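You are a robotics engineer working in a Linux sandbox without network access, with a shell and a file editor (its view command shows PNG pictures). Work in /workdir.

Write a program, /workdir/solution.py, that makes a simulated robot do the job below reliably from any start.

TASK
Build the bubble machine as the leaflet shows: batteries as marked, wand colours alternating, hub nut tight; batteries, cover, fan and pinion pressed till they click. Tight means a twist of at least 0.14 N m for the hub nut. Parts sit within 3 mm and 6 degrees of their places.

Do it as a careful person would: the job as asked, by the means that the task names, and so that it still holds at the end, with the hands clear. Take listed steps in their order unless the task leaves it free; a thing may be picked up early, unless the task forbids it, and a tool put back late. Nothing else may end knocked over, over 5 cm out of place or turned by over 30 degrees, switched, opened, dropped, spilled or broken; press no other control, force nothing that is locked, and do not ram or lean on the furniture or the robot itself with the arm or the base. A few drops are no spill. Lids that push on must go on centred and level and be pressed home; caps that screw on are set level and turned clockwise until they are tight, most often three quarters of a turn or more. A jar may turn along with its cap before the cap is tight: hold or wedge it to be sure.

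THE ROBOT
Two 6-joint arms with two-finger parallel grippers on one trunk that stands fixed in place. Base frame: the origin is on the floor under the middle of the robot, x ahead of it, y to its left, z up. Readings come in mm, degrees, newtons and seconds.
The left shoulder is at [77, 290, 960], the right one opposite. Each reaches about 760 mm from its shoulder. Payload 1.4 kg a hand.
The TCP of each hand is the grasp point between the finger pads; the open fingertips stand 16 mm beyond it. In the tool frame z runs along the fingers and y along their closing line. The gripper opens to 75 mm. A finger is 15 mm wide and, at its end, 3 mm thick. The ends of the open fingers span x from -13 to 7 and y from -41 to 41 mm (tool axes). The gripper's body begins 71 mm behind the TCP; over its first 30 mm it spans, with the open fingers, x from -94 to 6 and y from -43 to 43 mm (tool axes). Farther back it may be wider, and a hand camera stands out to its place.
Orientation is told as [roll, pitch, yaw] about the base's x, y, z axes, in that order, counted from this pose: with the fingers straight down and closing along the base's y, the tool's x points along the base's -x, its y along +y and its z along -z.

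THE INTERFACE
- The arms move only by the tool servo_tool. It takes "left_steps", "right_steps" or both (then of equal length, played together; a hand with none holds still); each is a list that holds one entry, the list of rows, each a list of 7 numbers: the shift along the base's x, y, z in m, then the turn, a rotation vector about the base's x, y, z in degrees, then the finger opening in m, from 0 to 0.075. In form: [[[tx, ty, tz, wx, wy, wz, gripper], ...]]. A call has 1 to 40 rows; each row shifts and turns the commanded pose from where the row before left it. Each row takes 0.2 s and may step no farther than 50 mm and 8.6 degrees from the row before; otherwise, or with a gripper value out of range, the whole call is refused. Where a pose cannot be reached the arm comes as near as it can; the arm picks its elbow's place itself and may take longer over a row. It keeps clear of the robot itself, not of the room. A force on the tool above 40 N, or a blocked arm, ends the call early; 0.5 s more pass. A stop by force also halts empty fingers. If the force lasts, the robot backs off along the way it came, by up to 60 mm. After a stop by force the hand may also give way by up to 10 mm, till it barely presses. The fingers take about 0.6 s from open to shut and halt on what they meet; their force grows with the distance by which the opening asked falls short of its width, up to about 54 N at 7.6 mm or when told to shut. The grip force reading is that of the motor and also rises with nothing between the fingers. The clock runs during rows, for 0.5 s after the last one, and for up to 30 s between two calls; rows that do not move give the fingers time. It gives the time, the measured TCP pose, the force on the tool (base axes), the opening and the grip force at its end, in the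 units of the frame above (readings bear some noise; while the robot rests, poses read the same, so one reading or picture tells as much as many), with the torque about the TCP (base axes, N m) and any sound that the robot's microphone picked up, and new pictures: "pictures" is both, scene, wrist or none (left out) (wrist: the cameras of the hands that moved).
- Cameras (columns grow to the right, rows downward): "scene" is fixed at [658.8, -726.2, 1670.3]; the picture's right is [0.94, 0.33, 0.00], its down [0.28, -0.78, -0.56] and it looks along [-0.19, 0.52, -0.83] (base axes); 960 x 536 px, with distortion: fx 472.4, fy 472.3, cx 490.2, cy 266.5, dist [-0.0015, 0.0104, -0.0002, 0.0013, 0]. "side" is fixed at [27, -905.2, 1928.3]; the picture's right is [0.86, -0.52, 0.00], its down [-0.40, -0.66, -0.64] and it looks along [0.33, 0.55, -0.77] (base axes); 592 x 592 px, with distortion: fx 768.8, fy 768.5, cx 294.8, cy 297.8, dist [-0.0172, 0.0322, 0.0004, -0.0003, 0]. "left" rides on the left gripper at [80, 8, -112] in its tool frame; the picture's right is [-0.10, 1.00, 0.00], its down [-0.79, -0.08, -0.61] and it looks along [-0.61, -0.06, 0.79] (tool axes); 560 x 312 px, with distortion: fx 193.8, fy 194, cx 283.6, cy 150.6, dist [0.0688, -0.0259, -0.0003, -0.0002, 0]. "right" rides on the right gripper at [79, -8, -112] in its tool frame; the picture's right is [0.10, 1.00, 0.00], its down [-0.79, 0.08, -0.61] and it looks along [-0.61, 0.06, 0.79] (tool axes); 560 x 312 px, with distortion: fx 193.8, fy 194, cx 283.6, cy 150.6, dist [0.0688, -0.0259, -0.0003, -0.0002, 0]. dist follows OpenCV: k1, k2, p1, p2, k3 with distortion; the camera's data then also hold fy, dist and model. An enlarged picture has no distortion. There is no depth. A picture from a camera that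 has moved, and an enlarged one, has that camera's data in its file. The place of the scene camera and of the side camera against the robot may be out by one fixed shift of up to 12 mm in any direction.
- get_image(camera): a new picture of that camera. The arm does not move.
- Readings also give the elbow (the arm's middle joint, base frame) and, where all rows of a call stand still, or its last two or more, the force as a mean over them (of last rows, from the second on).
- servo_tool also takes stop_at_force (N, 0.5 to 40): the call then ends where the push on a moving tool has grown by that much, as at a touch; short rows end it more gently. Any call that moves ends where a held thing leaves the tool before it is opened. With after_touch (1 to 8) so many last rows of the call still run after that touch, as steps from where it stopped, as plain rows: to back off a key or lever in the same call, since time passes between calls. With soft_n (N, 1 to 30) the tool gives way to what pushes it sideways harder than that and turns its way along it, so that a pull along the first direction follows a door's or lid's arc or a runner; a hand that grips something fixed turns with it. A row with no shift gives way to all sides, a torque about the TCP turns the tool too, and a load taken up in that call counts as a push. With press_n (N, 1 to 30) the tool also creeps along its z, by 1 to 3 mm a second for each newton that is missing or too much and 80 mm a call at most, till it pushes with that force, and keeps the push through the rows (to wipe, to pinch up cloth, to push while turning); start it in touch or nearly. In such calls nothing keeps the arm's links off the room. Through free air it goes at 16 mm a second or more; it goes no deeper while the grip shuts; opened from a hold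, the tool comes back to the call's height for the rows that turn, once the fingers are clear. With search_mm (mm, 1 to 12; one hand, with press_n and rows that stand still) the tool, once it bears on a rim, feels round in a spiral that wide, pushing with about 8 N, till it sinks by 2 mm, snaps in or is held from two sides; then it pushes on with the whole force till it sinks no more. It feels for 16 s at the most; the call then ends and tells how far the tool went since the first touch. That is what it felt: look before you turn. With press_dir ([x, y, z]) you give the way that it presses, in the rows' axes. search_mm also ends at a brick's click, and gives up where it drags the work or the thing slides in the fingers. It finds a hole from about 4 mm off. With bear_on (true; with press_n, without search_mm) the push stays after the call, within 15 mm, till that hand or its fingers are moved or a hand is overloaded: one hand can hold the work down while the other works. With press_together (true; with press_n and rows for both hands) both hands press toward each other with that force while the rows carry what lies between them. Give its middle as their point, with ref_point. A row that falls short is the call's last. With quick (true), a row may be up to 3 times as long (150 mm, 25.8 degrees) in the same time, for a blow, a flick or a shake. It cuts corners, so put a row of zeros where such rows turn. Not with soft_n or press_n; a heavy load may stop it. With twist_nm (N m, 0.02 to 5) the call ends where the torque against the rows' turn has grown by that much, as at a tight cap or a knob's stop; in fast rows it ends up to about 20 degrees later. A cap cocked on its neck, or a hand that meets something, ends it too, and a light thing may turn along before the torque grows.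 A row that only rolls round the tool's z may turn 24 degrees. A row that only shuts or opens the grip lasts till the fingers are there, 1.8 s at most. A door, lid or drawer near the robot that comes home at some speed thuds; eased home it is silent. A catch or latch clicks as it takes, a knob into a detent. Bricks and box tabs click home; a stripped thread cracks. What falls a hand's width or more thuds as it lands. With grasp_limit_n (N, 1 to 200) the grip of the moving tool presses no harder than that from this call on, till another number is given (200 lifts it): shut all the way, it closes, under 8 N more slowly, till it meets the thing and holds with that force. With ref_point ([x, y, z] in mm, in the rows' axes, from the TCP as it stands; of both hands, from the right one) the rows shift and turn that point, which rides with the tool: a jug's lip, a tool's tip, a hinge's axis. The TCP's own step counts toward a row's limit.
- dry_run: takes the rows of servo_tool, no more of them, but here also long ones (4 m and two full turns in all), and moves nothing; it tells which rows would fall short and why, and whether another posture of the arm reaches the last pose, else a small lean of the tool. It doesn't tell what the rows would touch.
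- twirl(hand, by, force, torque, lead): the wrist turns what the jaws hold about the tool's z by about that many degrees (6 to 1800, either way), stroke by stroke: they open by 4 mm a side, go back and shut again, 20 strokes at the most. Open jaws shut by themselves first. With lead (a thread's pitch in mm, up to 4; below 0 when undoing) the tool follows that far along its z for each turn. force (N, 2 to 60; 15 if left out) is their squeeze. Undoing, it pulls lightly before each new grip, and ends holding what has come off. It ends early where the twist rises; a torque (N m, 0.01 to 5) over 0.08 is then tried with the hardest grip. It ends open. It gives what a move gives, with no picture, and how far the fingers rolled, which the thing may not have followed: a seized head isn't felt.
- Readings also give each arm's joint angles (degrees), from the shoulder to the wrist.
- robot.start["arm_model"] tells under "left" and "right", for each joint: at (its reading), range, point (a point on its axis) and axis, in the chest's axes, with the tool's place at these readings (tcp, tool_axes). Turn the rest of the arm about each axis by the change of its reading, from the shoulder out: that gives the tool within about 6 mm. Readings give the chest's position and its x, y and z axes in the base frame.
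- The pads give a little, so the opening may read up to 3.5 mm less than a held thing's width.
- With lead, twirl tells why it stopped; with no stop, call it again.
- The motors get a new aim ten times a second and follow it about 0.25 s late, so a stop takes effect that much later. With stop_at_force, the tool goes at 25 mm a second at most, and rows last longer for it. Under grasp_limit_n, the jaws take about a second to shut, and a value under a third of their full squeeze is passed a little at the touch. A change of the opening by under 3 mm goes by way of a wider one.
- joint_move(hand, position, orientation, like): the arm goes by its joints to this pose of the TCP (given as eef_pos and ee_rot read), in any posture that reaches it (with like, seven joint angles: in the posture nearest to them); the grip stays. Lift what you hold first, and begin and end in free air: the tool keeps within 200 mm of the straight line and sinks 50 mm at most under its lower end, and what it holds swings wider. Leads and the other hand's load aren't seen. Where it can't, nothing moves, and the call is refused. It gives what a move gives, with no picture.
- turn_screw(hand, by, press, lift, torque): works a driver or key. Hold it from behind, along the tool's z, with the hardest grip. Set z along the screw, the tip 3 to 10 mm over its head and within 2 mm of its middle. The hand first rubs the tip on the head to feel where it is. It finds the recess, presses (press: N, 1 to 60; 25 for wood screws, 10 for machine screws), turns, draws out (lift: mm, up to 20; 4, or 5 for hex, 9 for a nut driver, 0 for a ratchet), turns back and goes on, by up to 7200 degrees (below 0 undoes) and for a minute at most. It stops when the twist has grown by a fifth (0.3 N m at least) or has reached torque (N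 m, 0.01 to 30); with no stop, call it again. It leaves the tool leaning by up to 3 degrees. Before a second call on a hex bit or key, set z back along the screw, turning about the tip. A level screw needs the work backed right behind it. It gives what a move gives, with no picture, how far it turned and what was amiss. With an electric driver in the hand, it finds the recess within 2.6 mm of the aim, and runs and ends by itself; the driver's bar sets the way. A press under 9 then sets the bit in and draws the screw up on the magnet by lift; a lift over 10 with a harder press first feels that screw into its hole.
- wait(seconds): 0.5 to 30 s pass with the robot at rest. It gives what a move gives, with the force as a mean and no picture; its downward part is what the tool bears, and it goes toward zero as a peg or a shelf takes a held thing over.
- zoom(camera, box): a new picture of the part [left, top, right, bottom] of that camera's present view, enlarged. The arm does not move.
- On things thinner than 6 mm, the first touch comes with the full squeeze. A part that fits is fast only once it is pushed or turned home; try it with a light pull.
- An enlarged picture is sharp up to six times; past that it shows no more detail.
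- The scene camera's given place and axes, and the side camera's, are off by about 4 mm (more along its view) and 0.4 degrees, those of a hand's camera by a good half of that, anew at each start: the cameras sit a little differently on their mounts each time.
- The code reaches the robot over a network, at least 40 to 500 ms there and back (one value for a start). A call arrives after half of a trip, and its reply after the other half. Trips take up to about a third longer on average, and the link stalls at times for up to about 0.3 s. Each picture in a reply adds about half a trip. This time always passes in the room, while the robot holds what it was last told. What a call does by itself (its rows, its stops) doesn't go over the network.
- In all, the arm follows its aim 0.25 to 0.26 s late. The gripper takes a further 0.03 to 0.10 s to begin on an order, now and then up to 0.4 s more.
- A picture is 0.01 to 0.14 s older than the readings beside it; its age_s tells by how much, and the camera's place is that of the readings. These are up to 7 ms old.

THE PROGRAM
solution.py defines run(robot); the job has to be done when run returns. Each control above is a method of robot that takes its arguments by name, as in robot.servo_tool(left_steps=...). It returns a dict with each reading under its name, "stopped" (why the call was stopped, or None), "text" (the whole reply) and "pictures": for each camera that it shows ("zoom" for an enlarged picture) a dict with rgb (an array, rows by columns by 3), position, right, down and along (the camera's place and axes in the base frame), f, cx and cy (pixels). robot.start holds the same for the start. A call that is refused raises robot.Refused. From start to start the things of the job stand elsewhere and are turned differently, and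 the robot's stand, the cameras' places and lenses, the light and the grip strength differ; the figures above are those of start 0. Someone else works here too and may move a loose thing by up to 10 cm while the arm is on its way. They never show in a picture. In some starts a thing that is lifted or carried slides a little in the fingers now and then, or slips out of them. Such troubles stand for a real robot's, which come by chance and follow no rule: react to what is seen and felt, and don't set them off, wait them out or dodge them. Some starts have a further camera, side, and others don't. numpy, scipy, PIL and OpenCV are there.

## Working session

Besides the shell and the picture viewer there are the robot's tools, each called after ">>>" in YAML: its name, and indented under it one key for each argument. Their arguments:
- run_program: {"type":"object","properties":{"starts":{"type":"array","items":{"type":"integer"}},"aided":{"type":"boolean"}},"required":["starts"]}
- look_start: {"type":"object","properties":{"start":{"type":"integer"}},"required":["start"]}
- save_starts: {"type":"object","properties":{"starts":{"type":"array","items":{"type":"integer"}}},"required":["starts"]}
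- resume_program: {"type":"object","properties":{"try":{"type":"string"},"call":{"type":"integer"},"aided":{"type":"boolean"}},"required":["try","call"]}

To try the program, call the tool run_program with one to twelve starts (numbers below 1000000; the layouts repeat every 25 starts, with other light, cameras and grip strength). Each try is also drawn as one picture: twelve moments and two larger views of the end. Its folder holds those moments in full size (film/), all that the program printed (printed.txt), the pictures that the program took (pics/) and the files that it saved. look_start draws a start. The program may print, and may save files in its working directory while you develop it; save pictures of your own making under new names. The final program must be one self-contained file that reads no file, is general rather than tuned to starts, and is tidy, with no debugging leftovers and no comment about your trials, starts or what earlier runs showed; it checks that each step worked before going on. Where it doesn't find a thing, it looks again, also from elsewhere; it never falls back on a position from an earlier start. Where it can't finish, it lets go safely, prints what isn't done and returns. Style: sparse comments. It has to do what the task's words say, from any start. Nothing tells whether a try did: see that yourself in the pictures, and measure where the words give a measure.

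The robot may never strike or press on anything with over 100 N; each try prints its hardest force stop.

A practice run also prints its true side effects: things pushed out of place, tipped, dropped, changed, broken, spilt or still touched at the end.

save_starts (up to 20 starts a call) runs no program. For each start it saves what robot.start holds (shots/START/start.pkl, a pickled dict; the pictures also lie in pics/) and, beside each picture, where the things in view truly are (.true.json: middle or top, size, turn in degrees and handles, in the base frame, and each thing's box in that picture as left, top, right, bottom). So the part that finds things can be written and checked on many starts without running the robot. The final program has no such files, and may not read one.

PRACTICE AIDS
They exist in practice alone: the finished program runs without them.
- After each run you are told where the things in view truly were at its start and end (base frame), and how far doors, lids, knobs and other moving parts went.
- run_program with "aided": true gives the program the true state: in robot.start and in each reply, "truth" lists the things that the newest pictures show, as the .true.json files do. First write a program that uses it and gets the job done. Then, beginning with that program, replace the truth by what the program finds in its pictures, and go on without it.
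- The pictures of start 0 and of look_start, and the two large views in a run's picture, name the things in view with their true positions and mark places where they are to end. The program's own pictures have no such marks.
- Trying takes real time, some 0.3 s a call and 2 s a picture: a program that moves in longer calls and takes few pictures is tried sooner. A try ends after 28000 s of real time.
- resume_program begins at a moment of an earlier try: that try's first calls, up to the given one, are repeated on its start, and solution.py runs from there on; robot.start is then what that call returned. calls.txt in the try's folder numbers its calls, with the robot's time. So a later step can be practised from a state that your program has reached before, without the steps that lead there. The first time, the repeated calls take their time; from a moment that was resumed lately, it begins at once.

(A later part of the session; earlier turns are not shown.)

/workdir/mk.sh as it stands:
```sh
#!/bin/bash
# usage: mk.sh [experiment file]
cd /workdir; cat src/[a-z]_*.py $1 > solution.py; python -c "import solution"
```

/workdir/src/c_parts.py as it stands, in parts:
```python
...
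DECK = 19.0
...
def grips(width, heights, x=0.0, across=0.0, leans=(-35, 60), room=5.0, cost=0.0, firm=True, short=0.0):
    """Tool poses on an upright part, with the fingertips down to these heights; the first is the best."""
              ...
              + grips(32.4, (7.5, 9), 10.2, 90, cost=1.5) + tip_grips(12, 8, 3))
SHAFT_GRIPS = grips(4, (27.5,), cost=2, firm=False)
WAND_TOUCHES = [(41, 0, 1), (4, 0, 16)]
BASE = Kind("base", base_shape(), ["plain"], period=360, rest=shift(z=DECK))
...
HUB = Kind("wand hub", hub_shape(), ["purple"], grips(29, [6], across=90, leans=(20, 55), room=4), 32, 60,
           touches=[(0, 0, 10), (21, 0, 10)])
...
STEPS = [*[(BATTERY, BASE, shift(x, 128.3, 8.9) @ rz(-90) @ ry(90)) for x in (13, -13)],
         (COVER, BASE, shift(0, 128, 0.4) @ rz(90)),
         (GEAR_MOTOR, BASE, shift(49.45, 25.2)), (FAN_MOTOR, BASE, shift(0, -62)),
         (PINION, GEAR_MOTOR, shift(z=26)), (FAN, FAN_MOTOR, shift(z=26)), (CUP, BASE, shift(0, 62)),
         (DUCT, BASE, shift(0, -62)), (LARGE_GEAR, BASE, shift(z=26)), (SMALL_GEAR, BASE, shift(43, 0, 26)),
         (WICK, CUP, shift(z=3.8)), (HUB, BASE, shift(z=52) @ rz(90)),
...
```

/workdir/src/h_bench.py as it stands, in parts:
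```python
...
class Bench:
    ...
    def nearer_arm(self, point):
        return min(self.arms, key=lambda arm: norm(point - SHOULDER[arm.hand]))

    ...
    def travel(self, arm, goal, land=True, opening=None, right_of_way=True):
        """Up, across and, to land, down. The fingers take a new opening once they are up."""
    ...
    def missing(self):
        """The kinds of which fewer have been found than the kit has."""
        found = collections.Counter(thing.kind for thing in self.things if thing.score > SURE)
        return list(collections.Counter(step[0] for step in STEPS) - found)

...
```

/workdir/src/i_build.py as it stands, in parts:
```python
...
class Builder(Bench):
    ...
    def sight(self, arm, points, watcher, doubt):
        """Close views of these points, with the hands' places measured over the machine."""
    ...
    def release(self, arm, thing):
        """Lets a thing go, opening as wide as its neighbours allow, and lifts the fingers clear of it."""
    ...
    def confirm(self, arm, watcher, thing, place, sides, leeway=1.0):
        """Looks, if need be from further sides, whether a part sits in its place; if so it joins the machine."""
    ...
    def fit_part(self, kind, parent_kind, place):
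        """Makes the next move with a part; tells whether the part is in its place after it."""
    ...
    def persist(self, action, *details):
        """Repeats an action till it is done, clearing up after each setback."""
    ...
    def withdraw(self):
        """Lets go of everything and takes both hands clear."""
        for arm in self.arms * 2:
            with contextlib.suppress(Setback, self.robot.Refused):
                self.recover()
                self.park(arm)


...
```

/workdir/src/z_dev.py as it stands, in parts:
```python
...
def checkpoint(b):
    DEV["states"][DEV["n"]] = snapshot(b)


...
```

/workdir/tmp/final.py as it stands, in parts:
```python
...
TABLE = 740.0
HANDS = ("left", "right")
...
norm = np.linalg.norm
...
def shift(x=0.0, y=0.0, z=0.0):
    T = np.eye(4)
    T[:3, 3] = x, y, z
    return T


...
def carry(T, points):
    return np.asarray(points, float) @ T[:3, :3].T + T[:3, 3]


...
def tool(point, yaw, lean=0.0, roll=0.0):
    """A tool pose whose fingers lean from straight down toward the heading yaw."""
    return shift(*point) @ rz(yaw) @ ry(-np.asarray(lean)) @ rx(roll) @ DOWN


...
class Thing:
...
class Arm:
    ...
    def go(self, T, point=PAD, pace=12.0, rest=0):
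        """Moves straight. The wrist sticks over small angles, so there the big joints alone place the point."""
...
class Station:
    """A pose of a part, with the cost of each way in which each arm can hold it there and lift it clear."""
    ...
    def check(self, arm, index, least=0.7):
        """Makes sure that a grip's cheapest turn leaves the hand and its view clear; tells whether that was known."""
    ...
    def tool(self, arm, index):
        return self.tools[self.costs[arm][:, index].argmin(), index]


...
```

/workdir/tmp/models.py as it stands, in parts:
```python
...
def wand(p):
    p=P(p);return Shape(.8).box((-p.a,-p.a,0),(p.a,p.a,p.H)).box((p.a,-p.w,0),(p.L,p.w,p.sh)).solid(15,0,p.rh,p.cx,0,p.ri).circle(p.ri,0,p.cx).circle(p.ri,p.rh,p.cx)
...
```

```bash
cd /workdir && ls -d exp*; ls -t exp*/ | head -3; cat exp*/e14.py; echo ------; cat exp*/base.py; echo -----; sed -n 1582,1604p solution.py; sed -n 1405,1432p solution.py; grep -n "def confirm" -A36 src/i_build.py; ls runs/036_start130/pics | grep "^7[23][0-9]_.*png" | tr '\n' ' '; sed -n 668,715p runs/036_start130/calls.txt | tr '\n' ';'; grep -n "^TABLE\|^DECK\|^SURE" solution.py; ls runs/036_start130/pics | head -12
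```

```text
exp
e13.py
e12.py
e11.py
def experiment(robot):
    b=Builder(robot); restore(b,STATE)
    arm=b.arms[1]; w=b.arms[0]
    goal=NUT.nearest(b.fitted[0].T@shift(z=72),arm.held().T)@rz(50)
    point=pos(arm.load.T); th=-50
    def rep(tag,*a): log(tag,None,*a,gap(goal,arm.held().T)[[2,5]],arm.moment[2],arm.width)
    for stroke in range(14):
        hold=inv(arm.load.T)
        h=gap(goal,arm.held().T)[2]
        checkpoint(b)
        while True:
            try:
                arm.push(point,6,0,[arm.solve(goal@shift(z=h)@rz(t)@hold) for t in np.arange(th-1,-71,-4)],twist_nm=0.1)
                rep('end'); stop=False
            except Setback as e:
                rep('stop'); stop=True
            th=gap(goal,arm.held().T)[5]
            if stop or arm.moment[2]>.15:
                checkpoint(b)
                for k in range(1,30):
                    arm.push(point,8,0,[arm.solve(goal@shift(z=h-.4)@rz(th-1.5*k)@hold)]); rep('creep',float(th-1.5*k))
                    if k==3 and arm.moment[2]<.1: break
                else: return
                th=gap(goal,arm.held().T)[5]
            if th<-60: break
        arm.push(point,2)
        b.sight(arm,goal,None,1)
        h=gap(goal,arm.held().T)[2]
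        arm.grip(40)
        arm.follow([arm.solve(goal@shift(z=h+2)@rz(t)@hold) for t in range(-62,71,6)],rest=1); th=70
        b.locate(arm,[arm.look(pos(goal)[None],70)],b.fitted)
        for k in range(4):
            T=goal@shift(z=h)@rz(th)@hold
            arm.go(T,rest=1)
            if norm(carry(T,PAD)-carry(arm.pose(),PAD))<1: break
        arm.grip(0)
        b.sight(arm,goal,None,1)
------
import numpy as np, cv2, json, pickle, time
from scipy.spatial.transform import Rotation as Rot
R0=np.diag([-1.,1,-1])
def rpy2R(e): return Rot.from_euler('xyz',e,degrees=True).as_matrix()@R0
def R2rpy(R): return Rot.from_matrix(R@R0).as_euler('xyz',degrees=True)
class Bot:
    def __init__(s,robot):
        s.r=robot; s.st=dict(robot.start); s.log=[]; s.n=0
        s.cmd={h:s.pose(h) for h in ('left','right')}; s.g={'left':75.,'right':75.}
    def pose(s,h): return np.array(s.st[h+'_eef_pos'],float),rpy2R(s.st[h+'_ee_rot'])
    def call(s,name,tag='',**k):
        t=time.time()
        r=getattr(s.r,name)(**k); s.n+=1
        s.st.update({a:b for a,b in r.items() if a!='pictures'})
        e={a:b for a,b in r.items() if a!='pictures'}
        e['pictures']={c:{a:b for a,b in p.items() if a!='rgb'} for c,p in (r.get('pictures') or {}).items()}
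        s.log.append(dict(n=s.n,name=name,tag=tag,args=k,reply=e,cmd={h:(v[0].copy(),v[1].copy()) for h,v in s.cmd.items()},st={a:b for a,b in s.st.items() if a not in('pictures','text','truth')},wall=time.time()-t))
        return r
    def save(s): pickle.dump(s.log,open('log.pkl','wb'))
    def go(s,h,p=None,R=None,g=None,step=30,still=1,tag='',**k):
        p0,Ra=s.cmd[h]; p=p0 if p is None else np.array(p,float); R=Ra if R is None else R
        if g is not None: s.g[h]=g
        w=Rot.from_matrix(R@Ra.T).as_rotvec(degrees=True)
        n=max(1,int(np.ceil(np.linalg.norm(p-p0)/step)),int(np.ceil(np.linalg.norm(w)/7)))
        rows=[[*((p-p0)/n/1000),*(w/n),s.g[h]/1000]]*n+[[0,0,0,0,0,0,s.g[h]/1000]]*still
        s.cmd[h]=(p,R)
        for i in range(0,len(rows),40):
            r=s.call('servo_tool',tag=tag,**{h+'_steps':[[list(map(float,x)) for x in rows[i:i+40]]]},**k)
        return r
    def show(s,h,tag=''):
        p,R=s.pose(h); c,Rc=s.cmd[h]
        print(s.n,tag,'t',s.st['t'],'cmd',np.round(c,1),'err',np.round(p-c,1),np.round(Rot.from_matrix(R@Rc.T).as_rotvec(degrees=True),1),'F',s.st[h+'_ft_force'],'M',s.st[h+'_moment'],'w',s.st[h+'_width'],s.st[h+'_grip_force'],s.st['stopped'])
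def proj(c,P):
    R=np.array([c['right'],c['down'],c['along']]); X=(np.atleast_2d(P)-c['position'])@R.T
    K=np.array([[c['f'],0,c['cx']],[0,c.get('fy',c['f']),c['cy']],[0,0,1.]])
    return cv2.projectPoints(X.astype(float),np.zeros(3),np.zeros(3),K,np.array(c.get('dist',np.zeros(5)),float))[0][:,0]
def backp(c,uv,z):
    R=np.array([c['right'],c['down'],c['along']])
    K=np.array([[c['f'],0,c['cx']],[0,c.get('fy',c['f']),c['cy']],[0,0,1.]])
    n=cv2.undistortPoints(np.array(uv,float).reshape(-1,1,2),K,np.array(c.get('dist',np.zeros(5)),float))[:,0]
    d=np.c_[n,np.ones(len(n))]@R; o=np.array(c['position'])
    return o+d*((z-o[2])/d[:,2])[:,None]
def rx(a): a=np.radians(a);c,s=np.cos(a),np.sin(a);return np.array([[1,0,0],[0,c,-s],[0,s,c]])
def ry(a): a=np.radians(a);c,s=np.cos(a),np.sin(a);return np.array([[c,0,s],[0,1,0],[-s,0,c]])
def rz(a): a=np.radians(a);c,s=np.cos(a),np.sin(a);return np.array([[c,-s,0],[s,c,0],[0,0,1]])
SH={'left':np.array([60,300,960.]),'right':np.array([60,-300,960.])}
def canon(h,q):
    s=1 if h=='right' else -1
    return np.array([s*q[0],q[1],q[3],q[4],-s*(q[5]-90),-s*q[6]])
def fk(h,q):
    A=rz(q[0]);ph=q[1]+q[2]+q[3]-180
    W=SH[h]+A@(np.array([20,0,0])+ry(q[1])@[0,0,264]+ry(q[1]+q[2]-90)@[245,0,60]+ry(ph)@[0,0,-74])
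    R=A@ry(ph)@rx(q[4])@rz(q[5])@R0
    return W+R@[44,0,166.3],R
def ik(h,p,R):
    W=p-R@[44,0,166.3]-SH[h];t1=np.degrees(np.arctan2(W[1],W[0]));M=rz(-t1)@R@R0
    t5=-np.degrees(np.arcsin(M[1,2]));ph=np.degrees(np.arctan2(M[0,2],M[2,2]));t6=np.degrees(np.arctan2(M[1,0],M[1,1]))
    J=rz(-t1)@W+ry(ph)@[0,0,74]-[20,0,0];d=np.hypot(J[0],J[2]);L=np.hypot(245,60)
    if d>264+L: return None
    e=np.degrees(np.arccos((d*d-264**2-L*L)/(2*264*L)))
    q2=np.degrees(np.arctan2(J[0],J[2])-np.arccos((d*d+264**2-L*L)/(2*264*d)));q3=e+np.degrees(np.arctan2(60,245))
    q=np.array([t1,q2,q3,ph+180-q2-q3,t5,t6])
    return q if abs(q[3])<87 and abs(q[4])<86 and abs(q[5])<116 and q[2]<172 and q[2]>22 else None
def ori(yaw,lean,roll=0): return rz(yaw)@ry(-lean)@rx(roll)@R0
-----
    def overlook(self, camera, box):
        view = View(self.robot.zoom(camera=camera, box=box)["pictures"]["zoom"])
        view.T, view.doubt = self.cameras[camera].T, 0.0
        for arm in self.arms:
            arm.mask_arm(view)
        return view

    def register(self, camera):
        """Finds the base in a fixed camera's picture, and by it the camera's true place."""
        wide = View(self.robot.get_image(camera=camera)["pictures"][camera])
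        for arm in self.arms:
            arm.mask_arm(wide)
        for guess in self.fitted[:1] or spot(wide, [BASE])[:3]:
            base = Thing(BASE, shift(z=TABLE + DECK - guess.T[2, 3]) @ upright(guess.T))
            view = self.overlook(camera, wide.box(carry(base.T, BASE.points), 30))
            fit = Fit([view], [base.body], view.T, [8, 8, 12, 0.6, 0.6, 0.6]).search(
                35 * view.scale(base.middle), cell=2.0, widths=(3, 2, 1.3, 0.8, 0.5, 0.35))
            if fit.score > 0.3:
                self.cameras[camera].T = inv(fit.change()) @ view.T
                self.registered.add(camera)
                self.fitted = self.fitted or [base]
                return

    def travel(self, arm, goal, land=True, opening=None, right_of_way=True):
        """Up, across and, to land, down. The fingers take a new opening once they are up."""
        opening = arm.opening if opening is None else opening
        start = arm.pose()
        for height in np.arange(min(start[2, 3], goal[2, 3], 985), 1000, 15):
            over = [shift(z=max(height - T[2, 3], 0)) @ T for T in (start, arm.nudge @ goal)]
            ends = [arm.solve(arm.within_reach(T)) for T in over]
            across = list(np.linspace(*ends, int(abs(ends[1] - ends[0]).max() / 2.5) + 2))
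            if all(self.room(arm, arm.pose(q), opening) > 16 for q in across):
                break
        across = [arm.solve(arm.within_reach(arm.pose(q))) for q in across]
        legs = [[arm.q] + arm.line(start, over[0], 8), across, across[-1:] + arm.line(over[1], arm.nudge @ goal, 8)]
        if right_of_way and self.apart(arm, sum(legs, [])) < min(ELBOW_ROOM, self.apart(arm, [arm.q]) - 3):
            self.park(self.other(arm), right_of_way=False)
        up, across, down = (arm.glide(leg) if abs(leg[-1] - leg[0]).max() > 0.05 else [] for leg in legs)
        if up and opening != arm.opening:
            arm.follow(up)
            up = []
        if norm(pos(goal) - pos(start)) > 100:
            arm.nudge = np.eye(4)
        arm.opening = opening
        arm.follow(up + across + down * land, rest=2)

    def park(self, arm, parks=PARKS[0], right_of_way=True):
        goal = tool(*parks[arm.hand])
        if norm(pos(goal) - pos(arm.pose())) > 30:
            self.travel(arm, goal, right_of_way=right_of_way)

280:    def confirm(self, arm, watcher, thing, place, sides, leeway=1.0):
281-        """Looks, if need be from further sides, whether a part sits in its place; if so it joins the machine."""
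282-        kind, stray = thing.kind, None
283-        for side in sides:
284-            if side is not None:
285-                yaw = heading(thing.middle - SHOULDER[arm.hand]) + side * np.sign(SHOULDER[arm.hand][1])
286-                self.travel(arm, arm.facing(thing.middle, yaw, 18, 200), opening=75.0)
287-                watcher = self.watch(arm, thing)
288-            try:
289-                views = self.sight(arm, carry(thing.T, kind.points), watcher, 1 if side is None else 3)
290-            except Setback:
291-                continue
292-            seat = kind.nearest(thing.parent.T @ place, thing.T)
293-            level, free = (Fit(views, [(kind.detail, seat)], seat, sigma, [each.body for each in self.fitted])
294-                           for sigma in ([1, 1, 0, 0, 0, 3 + max(kind.phases)], [4, 4, 4, 6, 6, 20]))
295-            level.best_of(spins(kind.phases), (1.5, *FINE))
296-            free.best_of([level.d + (0, 0, z, 0, 0, 0) for z in (0, 4, 8)], (2.5, 1.5, *FINE))
297-            log("free", free)  #D
298-            log("RESULT", level, kind.name, level.d + free.d * (0, 0, 1, 1, 1, 0))  #D
299-            best = level if level.score > 0.75 * free.score else free
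300-            placed = best.score > 0.25 and norm(best.d[:3]) < 2.5 * leeway and norm(best.d[3:5]) < 4.5 * leeway
301-            if placed and (self.clicked or not kind.clicks):
302-                thing.T = seat @ rz(level.d[5] * (len(kind.phases) > 1))
303-                self.fitted.append(thing)
304-                return True
305-            if free.score > 0.35:
306-                stray = Thing(kind, free.placed()[0][1])
307-        if stray:
308-            self.loose.append(stray)
309-        return False
310-
311-    def put_down(self, arm, poses):
312-        kind = arm.load.kind
313-        goal = best_pose(arm, poses, self.things)
314-        self.travel(arm, shift(z=25) @ goal @ inv(arm.load.T), land=False)
315-        self.locate(arm, [arm.look()], self.around(arm.held(), 200), 4)
316-        self.gauge_load(arm, [arm.look(carry(arm.held().T, kind.points), 12)], 2)
728_zoom.png 729_right.png 730_zoom.png 733_zoom.png 734_right.png 735_zoom.png 668 1013.1 s servo_tool;669 1014.1 s servo_tool;670 1015.4 s servo_tool;671 1016.6 s servo_tool;672 1017.8 s servo_tool;673 1019.1 s servo_tool;674 1019.2 s zoom;675 1019.4 s get_image;676 1020.5 s zoom;677 1022.7 s servo_tool;678 1023.9 s servo_tool;679 1024.0 s zoom;680 1024.2 s get_image;681 1025.4 s zoom;682 1027.9 s servo_tool;683 1033.2 s servo_tool;684 1036.4 s servo_tool;685 1036.5 s zoom;686 1036.7 s get_image;687 1039.4 s zoom;688 1043.0 s servo_tool;689 1043.1 s zoom;690 1043.3 s get_image;691 1046.7 s zoom;692 1047.6 s zoom;693 1050.6 s servo_tool;694 1050.8 s zoom;695 1051.0 s get_image;696 1053.5 s zoom;697 1056.9 s servo_tool;698 1057.1 s zoom;699 1057.3 s get_image;700 1059.8 s zoom;701 1063.3 s servo_tool;702 1063.5 s get_image;703 1064.7 s zoom;704 1072.2 s servo_tool;705 1077.3 s servo_tool;706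 1077.4 s zoom;707 1079.1 s zoom;708 1079.7 s zoom;709 1080.5 s zoom;710 1080.9 s zoom;711 1081.4 s zoom;712 1081.9 s zoom;713 1082.2 s zoom;714 1082.9 s zoom;715 1083.3 s zoom;10:TABLE = 740.0
281:DECK = 19.0
1356:SURE = 0.25
000_left.json
000_left.png
000_right.json
000_right.png
000_scene.json
000_scene.png
000_side.json
000_side.png
005_scene.json
005_scene.png
006_side.json
006_side.png
```

```bash
cd /workdir && cp -r src tmp/src_bak11 && diff -r src tmp/src_bak10 && grep -n "def fit_part" -A28 src/i_build.py && grep -n "def choose" -A12 src/i_build.py && sed -n 1035,1066p solution.py && sed -n 1113,1139p solution.py && cat mkfinal.py | head -40
```

```text
474:    def fit_part(self, kind, parent_kind, place):
475-        """Makes the next move with a part; tells whether the part is in its place after it."""
476-        parent = next(thing for thing in self.fitted if thing.kind is parent_kind)
477-        part = Thing(kind, parent.T @ place, parent=parent)
478-        leeway = 2 if kind is NUT else 1  # a nut that has caught the thread must not be pulled off
479-        if self.offered and kind in self.missing():
480-            if self.confirm(self.nearer_arm(part.middle), None, part, place, (0, 30), leeway):
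481-                return True
482-        self.find(kind)
483-        moves, thing = self.choose(self.loose, kind, parent.T @ place, self.fitted)
484-        log("PLAN", None, kind.name, [(m.arm.hand, m.grip.width, round(m.cost, 1), m.arm.solve(m.take).round(), m.arm.solve(m.give).round()) for m in moves])  #D
485-        self.hint, self.offered, self.clicked = thing.middle, False, False
486-        if self.drag(thing, moves):
487-            return False
488-        arm, goal = moves[0].arm, self.pick(thing, moves[0])
489-        if len(moves) > 1:
490-            self.put_down(arm, [goal])
491-            return False
492-        watcher = self.insert(arm, parent, inv(parent.T) @ kind.nearest(parent.T @ place, goal))
493-        part.T = self.release(arm, arm.held()).T
494-        if not self.confirm(arm, watcher, part, place, (None, 0, 30), leeway):
495-            raise Setback("it does not sit right")
496-        return True
497-
498-    def persist(self, action, *details):
499-        """Repeats an action till it is done, clearing up after each setback."""
500-        self.hint, self.offered, trouble = None, False, None
501-        for _ in range(14):
502-            try:
448:    def choose(self, loose, kind, seat, machine):
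449-        """Of the loose things of a kind, the one that is easiest to bring to a seat, and the moves for it."""
450-        plans = []
451-        for thing in loose:
452-            if thing.kind is kind:
453-                others = machine + [each for each in loose if each is not thing]
454-                plans.append((plan(thing, seat, self.arms, others, self.area), thing))
455-        return min(plans, key=lambda each: each[0][-1].cost if each[0] else np.inf, default=([], None))
456-
457-    def find(self, kind):
458-        self.seek(kind, self.hint)
459-        if all(each.kind is not kind for each in self.loose):
460-            raise Impasse("it is not to be found")
    def drive(self, aims, rest=0, **options):
        """Plays these joint aims, then rows that stand still. The robot takes rows to 0.1 mm and 0.01 degrees."""
        rows = []
        for aim in aims:
            goal = forward(self.hand, np.clip(aim, LOWEST, HIGHEST))
            step = gap(self.command, goal)
            for n in range(int(max(norm(step[:3]) / 48, norm(step[3:]) / 8.3)) + 1, 0, -1):
                step = gap(self.command, goal) / n
                rows.append(np.r_[step[:3].round(1), step[3:].round(2)])
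                self.command = moved(self.command, rows[-1])
        rows = [[*(row[:3] / 1000).tolist(), *row[3:].tolist(), float(self.opening) / 1000]
                for row in rows + [np.zeros(6)] * rest]
        for first in range(0, len(rows), 40):
            reply = self.robot.servo_tool(**{self.hand + "_steps": [rows[first:first + 40]]}, **options)
            self.note(reply)
            left = "left the tool" in reply["text"]
            if reply["stopped"]:
                self.adrift = True
                for arm in self.both:
                    arm.command = arm.read_pose(reply)
            astray = "out of reach" in reply["text"] or reply[self.hand + "_joint angles"][3] < KINK + 3
            if astray:
                self.bend_elbow(reply)
            if self.load and (left or self.width < 1.5):
                place, self.load = self.held().middle, None
                raise Setback("it slipped out of the fingers", place)
            if reply["stopped"] and left:
                done = np.argmin([abs(aim - self.motors).max() for aim in aims] or [0])
                return self.drive(aims[done:], rest, **options)
            if reply["stopped"] or aims and astray:
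                raise Setback(reply["stopped"] or "the arm cannot go there")

    def go(self, T, point=PAD, pace=12.0, rest=0):
        """Moves straight. The wrist sticks over small angles, so there the big joints alone place the point."""
        path = np.array(self.line(self.pose(), T, pace))
        wanted = carry(self.pose(path[-1]), point)
        goal = np.where(abs(path[-1] - self.q) < (0, 0, 0, 0.4, 0.4, 0.4), self.q, path[-1])
        goal[:3] += np.linalg.solve(self.jacobian(goal, point)[:3, :3], wanted - carry(self.pose(goal), point))
        if abs(goal - path[-1]).max() < 1:
            path += np.outer(np.arange(1, len(path) + 1) / len(path), goal - path[-1])
        self.follow(path, rest=rest)

    def push(self, point, force, path, lead=85.0, **options):
        """Presses a point of the tool down along a path, with a force in N or by aiming at most lead mm beyond it."""
        torques = [-np.degrees(force) / 1000 * self.jacobian(q, point)[2] for q in path]
        give = self.jacobian(path[-1], np.zeros(3)) @ (torques[-1] / self.STIFFNESS)
        excess = max(1, norm(give[:3]) / lead, 6 * norm(give[3:]) / lead)
        # The robot takes an aim that runs far ahead within one call for a blocked arm.
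        if norm(give[:3]) / excess > 45 + norm(pos(self.command) - pos(forward(self.hand, self.motors))):
            self.follow(path[:1], np.array(torques) / excess / 2, 2)
        self.follow(path, np.array(torques) / excess, 2, **options)

    def relax(self):
        self.drive([self.q + self.trail.mean(0)], 2)

    def grip(self, opening, **options):
        self.opening = float(np.clip(opening, 0, 75))
        self.drive([], 2, **options)

import glob,re,ast,collections
src=''.join(open(f).read()+'\n\n' for f in sorted(glob.glob('/workdir/src/[a-y]_*.py')))
src='\n'.join(l for l in src.split('\n') if not l.rstrip().endswith('#D'))
src=re.sub(r'\n{4,}','\n\n\n',src).rstrip()+'\n'
open('/workdir/tmp/final.py','w').write(src)
tree=ast.parse(src)
used=collections.Counter()
for n in ast.walk(tree):
    if isinstance(n,ast.Name) and isinstance(n.ctx,ast.Load): used[n.id]+=1
    if isinstance(n,ast.Attribute) and isinstance(n.ctx,ast.Load): used[n.attr]+=1
for n in ast.walk(tree):
    name=n.name if isinstance(n,(ast.FunctionDef,ast.ClassDef)) else n.id if isinstance(n,ast.Name) else n.attr if isinstance(n,ast.Attribute) else None
    if name and not used[name] and name not in('_','__init__','run'): print('unused',name,n.lineno)
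    if isinstance(n,ast.FunctionDef):
        loads={m.id for m in ast.walk(n) if isinstance(m,ast.Name) and isinstance(m.ctx,ast.Load)}
        for x in [a.arg for a in n.args.args]+[m.id for m in ast.walk(n) if isinstance(m,ast.Name)]:
            if x not in loads and x not in('_','self'): print('unused local',n.name,x)
print(len(src.split('\n')),'lines; over 130:',[(i+1,len(l)) for i,l in enumerate(src.split('\n')) if len(l)>130])
print('suspicious:',re.findall(r'.*(?:[^.]\blog\(|checkpoint|open\(|pickle|truth|traceback).*',src))
```

```bash
cd /workdir && python - <<'E'
p='src/i_build.py';s=open(p).read()
s=s.replace('''    def put_down(self, arm, poses):
''','''    def straighten(self, wand, place):
        """Pinches a wand upright that may lean on the edge of its slot; tells whether a hand could get at it."""
        station = Station(wand.kind, wand.parent.T @ place, self.arms, self.fitted, holds=WAND_PINCHES)
        ways = list(itertools.product(self.arms, range(len(WAND_PINCHES))))
        for way in ways:
            station.check(*way)
        arm, index = min(ways, key=lambda way: station.costs[way[0]][:, way[1]].min())
        log("PINCH", None, arm.hand, index, station.costs[arm][:, index].min())  #D
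        if np.isinf(station.costs[arm][:, index].min()):
            return False
        grip = WAND_PINCHES[index]
        self.travel(arm, shift(z=30) @ station.tool(arm, index), opening=grip.width + 2 * grip.room)
        for height, doubt in ((16, 3), (0, 1), (0, 1)):
            self.sight(arm, carry(wand.T, wand.kind.points), None, doubt)
            arm.go(shift(z=height) @ wand.parent.T @ place @ grip.tool, pace=5, rest=1)
        for slack in (12, 6, 1):
            arm.grip(grip.width + slack)
            log("pinched", None, arm.width)  #D
        self.release(arm, wand)
        return True

    def put_down(self, arm, poses):
''').replace("for slack in (12, 6, 1):\n            arm.grip(grip.width + slack)","for play in (12, 6, 1):\n            arm.grip(grip.width + play)")
s=s.replace('''        if self.offered and kind in self.missing():
            if self.confirm(self.nearer_arm(part.middle), None, part, place, (0, 30), leeway):
                return True
''','''        for pinch in range(1 + (parent_kind is HUB)):
            if self.offered and kind in self.missing() and (not pinch or self.straighten(part, place)):
                if self.confirm(self.nearer_arm(part.middle), None, part, place, (0, 30), leeway):
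                    return True
''')
s=s.replace('''        plans = []
        for thing in loose:
            if thing.kind is kind:
''','''        plans, middle = [], carry(seat, kind.middle)
        in_the_way = [each for each in loose if each.kind is kind and norm(each.middle - middle) < kind.radius]
        for thing in in_the_way or loose:
            if thing.kind is kind:
''')
open(p,'w').write(s)
p='src/c_parts.py';s=open(p).read()
s=s.replace('SHAFT_GRIPS =','WAND_PINCHES = grips(5, (10.5,), 18, room=12)\nSHAFT_GRIPS =',1)
open(p,'w').write(s)
E
cat > exp/e15.py <<'E'


def experiment(robot):
    robot.start = dict(robot.wait(seconds=0.5))
    robot.start["pictures"] = {c: robot.get_image(camera=c)["pictures"][c] for c in [*HANDS, "scene", "side"]}
    b = Builder(robot)
    b.fitted = [Thing(BASE, shift(510, -180, TABLE + DECK))]
    for kind, parent, place in STEPS[:14]:
        p = next(t for t in b.fitted if t.kind is parent)
        b.fitted.append(Thing(kind, p.T @ place, parent=p))
    b.persist(b.prepare)
    b.area = np.float32([(330, -500), (620, -500), (620, 200), (330, 200)])
    checkpoint(b)
    first = [True]

    def step(*a):
        if first:
            b.offered = first.pop()
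        return b.fit_part(*a)
    for kind, parent, place in STEPS[14:16]:
        b.persist(step, kind, parent, place)
    b.withdraw()
E
./mk.sh exp/e15.py
```

```text
(no output)
```

>>> resume_program:
  try: "036_start130"
  call: 705

```text
start 130: the program ran to its end; ended at 2825 s after 760 calls; force stops 0; side effects: none; picture: runs/037_start130/film.png
truly, at the start (base frame, mm): fan motor middle [413.0, 124.0, 757.0], turned 55.0 degrees; gear motor middle [639.0, -46.0, 758.0], turned 164.0 degrees; fan duct middle [500.0, 208.0, 765.0], turned 153.0 degrees; small gear middle [539.0, 105.0, 749.0], turned -121.0 degrees; large gear middle [634.0, 242.0, 753.0], turned -156.0 degrees; wick holder middle [632.0, -393.0, 755.0], turned 103.0 degrees; foam wick middle [650.0, -228.0, 763.0], turned 12.0 degrees; wand hub middle [775.0, -513.0, 745.0], turned -34.0 degrees; yellow bubble wand middle [366.0, -137.0, 748.0], turned -5.0 degrees; pink bubble wand middle [359.0, -358.0, 748.0], turned -166.0 degrees; yellow bubble wand middle [566.0, -579.0, 748.0], turned 67.0 degrees; pink bubble wand middle [346.0, -213.0, 748.0], turned -73.0 degrees; yellow bubble wand middle [502.0, -387.0, 748.0], turned 132.0 degrees; pink bubble wand middle [353.0, -538.0, 748.0], turned 136.0 degrees; battery middle [472.0, 61.0, 747.0], turned -115.0 degrees; battery middle [356.0, -26.0, 747.0], turned -54.0 degrees
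truly, at the end (base frame, mm): gear motor middle [560.0, -155.0, 777.0], turned 74.0 degrees; fan duct middle [510.0, -242.0, 784.0], turned 113.0 degrees; small gear middle [553.0, -180.0, 794.0], turned -101.0 degrees; large gear middle [510.0, -180.0, 798.0], turned 164.0 degrees; wick holder middle [510.0, -118.0, 774.0], turned 122.0 degrees; foam wick middle [511.0, -118.0, 786.0], turned 2.0 degrees; wand hub middle [510.0, -179.0, 816.0], turned -32.0 degrees; yellow bubble wand middle [549.0, -203.0, 822.0], turned -30.0 degrees; pink bubble wand middle [359.0, -358.0, 748.0], turned -166.0 degrees; yellow bubble wand middle [566.0, -579.0, 748.0], turned 67.0 degrees; pink bubble wand middle [346.0, -213.0, 748.0], turned -73.0 degrees; yellow bubble wand middle [502.0, -387.0, 748.0], turned 132.0 degrees; pink bubble wand middle [513.0, -226.0, 825.0], turned -89.0 degrees; battery cover middle [510.0, -52.0, 770.0], turned 91.0 degrees; fan middle [510.0, -242.0, 792.0], turned -91.0 degrees; pinion middle [560.0, -155.0, 794.0], turned -44.0 degrees
)
    ~~~~~~~~~^^^^^^^^^^^
  File "solution.py", line 2261, in persist
    raise Impasse(trouble or "it could not be brought there")
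<run_path>.Impasse: the right hand's camera does not find the base

calls 760 sim 2825 wall 1836 cpu 130
```

```bash
cd /workdir && cp tmp/final_036.py solution.py && cmp solution.py runs/036_start130/solution.py && echo restored; for r in 032_start100 034_start112 035_start112 036_start124 036_start135 037_start130; do [ -d runs/$r ] && echo $r $(stat -c %w runs/$r | cut -c12-19) $(find runs/$r -type f -printf '%TT\n' | sort | sed -n '1p;$p' | cut -c1-8); done; stat -c '%n %y' tmp/final.py tmp/src_bak10; head -30 runs/037_start130/log.txt | cut -c1-150
```

```text
restored
032_start100 17:39:07 00:00:00 18:43:50
034_start112 19:42:13 00:00:00 20:10:21
035_start112 20:53:30 00:00:00 21:20:47
036_start124 21:26:09 00:00:00 22:23:01
036_start135 21:27:27 00:00:00 22:19:18
037_start130 22:48:13 00:00:00 23:39:23
tmp/final.py 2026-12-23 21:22:51.753776566 +0000
tmp/src_bak10 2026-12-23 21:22:51.703864434 +0000
[13 1098s] calibrate right #0 score 0.25 n625 d[ 4.18 -5.95 -2.85 -1.28  3.44  1.21] sd[0.91 1.19 0.96 0.26 0.34 0.19]
[15 1101s] calibrate right #1 score 0.22 n793 d[ 2.47 -5.31 -3.57 -2.64  2.41  0.93] sd[0.52 0.9  0.67 0.23 0.28 0.19]
[17 1106s] calibrate right #2 score 0.25 n806 d[ 0.86 -2.45 -4.   -1.02  2.62  1.18] sd[0.52 0.43 0.61 0.17 0.25 0.09]
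[19 1111s] calibrate right #3 score 0.25 n679 d[  1.42  -5.51 -10.86  -1.65   1.22   0.93] sd[0.49 0.83 0.8  0.18 0.27 0.22]
[21 1116s] calibrate right #4 score 0.24 n728 d[ 2.84 -6.17  0.23 -1.33  3.2   1.35] sd[0.84 1.03 0.61 0.26 0.3  0.15]
[23 1121s] calibrate right #5 score 0.24 n723 d[ 0.6  -1.99 -4.84 -1.49  2.63  0.87] sd[0.53 0.52 0.75 0.17 0.29 0.13]
[23 1121s] flaws False [0. 0. 0. 0. 0. 0. 0. 0. 0. 0.] [ 0.79  0.23  2.34 -0.15 -0.05 -0.03]
[30 1134s] calibrate right #6 score 0.25 n640 d[ 2.57 -4.73 -3.18 -1.61  2.91  1.16] sd[0.9  1.07 0.94 0.24 0.33 0.18]
[32 1137s] calibrate right #7 score 0.20 n801 d[ 2.36 -2.85 -4.51 -3.2   2.25  0.56] sd[0.52 0.99 0.7  0.25 0.28 0.2 ]
[34 1142s] calibrate right #8 score 0.26 n798 d[ 1.23 -2.24 -2.74 -1.11  2.96  1.16] sd[0.5  0.43 0.62 0.17 0.24 0.09]
[36 1147s] calibrate right #9 score 0.25 n677 d[ 1.98 -3.72 -7.59 -1.97  2.53  0.56] sd[0.52 0.81 0.84 0.17 0.3  0.22]
[38 1153s] calibrate right #10 score 0.24 n735 d[ 2.32 -4.7   0.26 -1.63  2.97  1.32] sd[0.83 0.97 0.59 0.24 0.29 0.14]
[40 1157s] calibrate right #11 score 0.24 n718 d[ 0.39 -1.71 -4.87 -1.51  2.64  0.88] sd[0.52 0.5  0.74 0.17 0.29 0.13]
[40 1157s] flaws False [0. 0. 0. 0. 0. 0. 0. 0. 0. 0.] [ 0.83  0.18  2.38 -0.16 -0.08 -0.05]
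[47 1170s] calibrate right #12 score 0.25 n633 d[ 3.14 -5.81 -3.27 -1.43  3.08  1.18] sd[0.95 1.15 0.97 0.25 0.35 0.18]
[49 1174s] calibrate right #13 score 0.21 n808 d[ 2.8  -5.51 -3.38 -2.61  2.57  1.  ] sd[0.51 0.92 0.67 0.24 0.28 0.19]
[51 1179s] calibrate right #14 score 0.26 n797 d[ 1.34 -2.06 -2.55 -1.15  2.95  1.12] sd[0.52 0.43 0.64 0.17 0.25 0.09]
[53 1183s] calibrate right #15 score 0.25 n691 d[ 1.99 -4.06 -7.88 -1.91  2.4   0.69] sd[0.52 0.82 0.83 0.18 0.3  0.22]
[55 1189s] calibrate right #16 score 0.24 n732 d[ 2.63 -4.98  0.42 -1.56  3.18  1.31] sd[0.83 1.01 0.6  0.25 0.3  0.14]
[57 1194s] calibrate right #17 score 0.25 n716 d[ 0.7  -2.35 -5.48 -1.34  2.53  0.92] sd[0.5  0.5  0.74 0.17 0.28 0.13]
[57 1194s] flaws False [0. 0. 0. 0. 0. 0. 0. 0. 0. 0.] [ 0.82  0.17  2.37 -0.16 -0.07 -0.05]
[58 1199s] SETBACK the right hand's camera does not find the base
[67 1222s] calibrate right #18 score 0.25 n636 d[ 3.66 -5.87 -3.11 -1.43  3.32  1.09] sd[0.92 1.16 0.96 0.26 0.34 0.19]
[69 1226s] calibrate right #19 score 0.21 n804 d[ 2.52 -5.11 -3.62 -2.68  2.44  0.88] sd[0.52 0.91 0.67 0.23 0.28 0.18]
[71 1231s] calibrate right #20 score 0.26 n801 d[ 0.99 -2.39 -3.23 -1.13  2.77  1.12] sd[0.5  0.42 0.61 0.17 0.24 0.09]
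[73 1236s] calibrate right #21 score 0.26 n690 d[  1.07  -6.01 -12.08  -1.48   0.74   1.12] sd[0.48 0.8  0.8  0.17 0.27 0.22]
[75 1242s] calibrate right #22 score 0.23 n749 d[ 2.45 -6.06 -0.12 -1.34  3.05  1.38] sd[0.85 1.05 0.6  0.26 0.3  0.15]
[77 1246s] calibrate right #23 score 0.24 n716 d[ 0.94 -2.34 -5.07 -1.36  2.68  0.88] sd[0.51 0.51 0.74 0.17 0.28 0.13]
[77 1246s] flaws False [0. 0. 0. 0. 0. 0. 0. 0. 0. 0.] [ 0.78  0.25  2.34 -0.15 -0.05 -0.03]
[84 1259s] calibrate right #24 score 0.25 n640 d[ 2.6  -5.18 -3.27 -1.41  3.06  1.13] sd[0.91 1.12 0.96 0.25 0.34 0.18]
```

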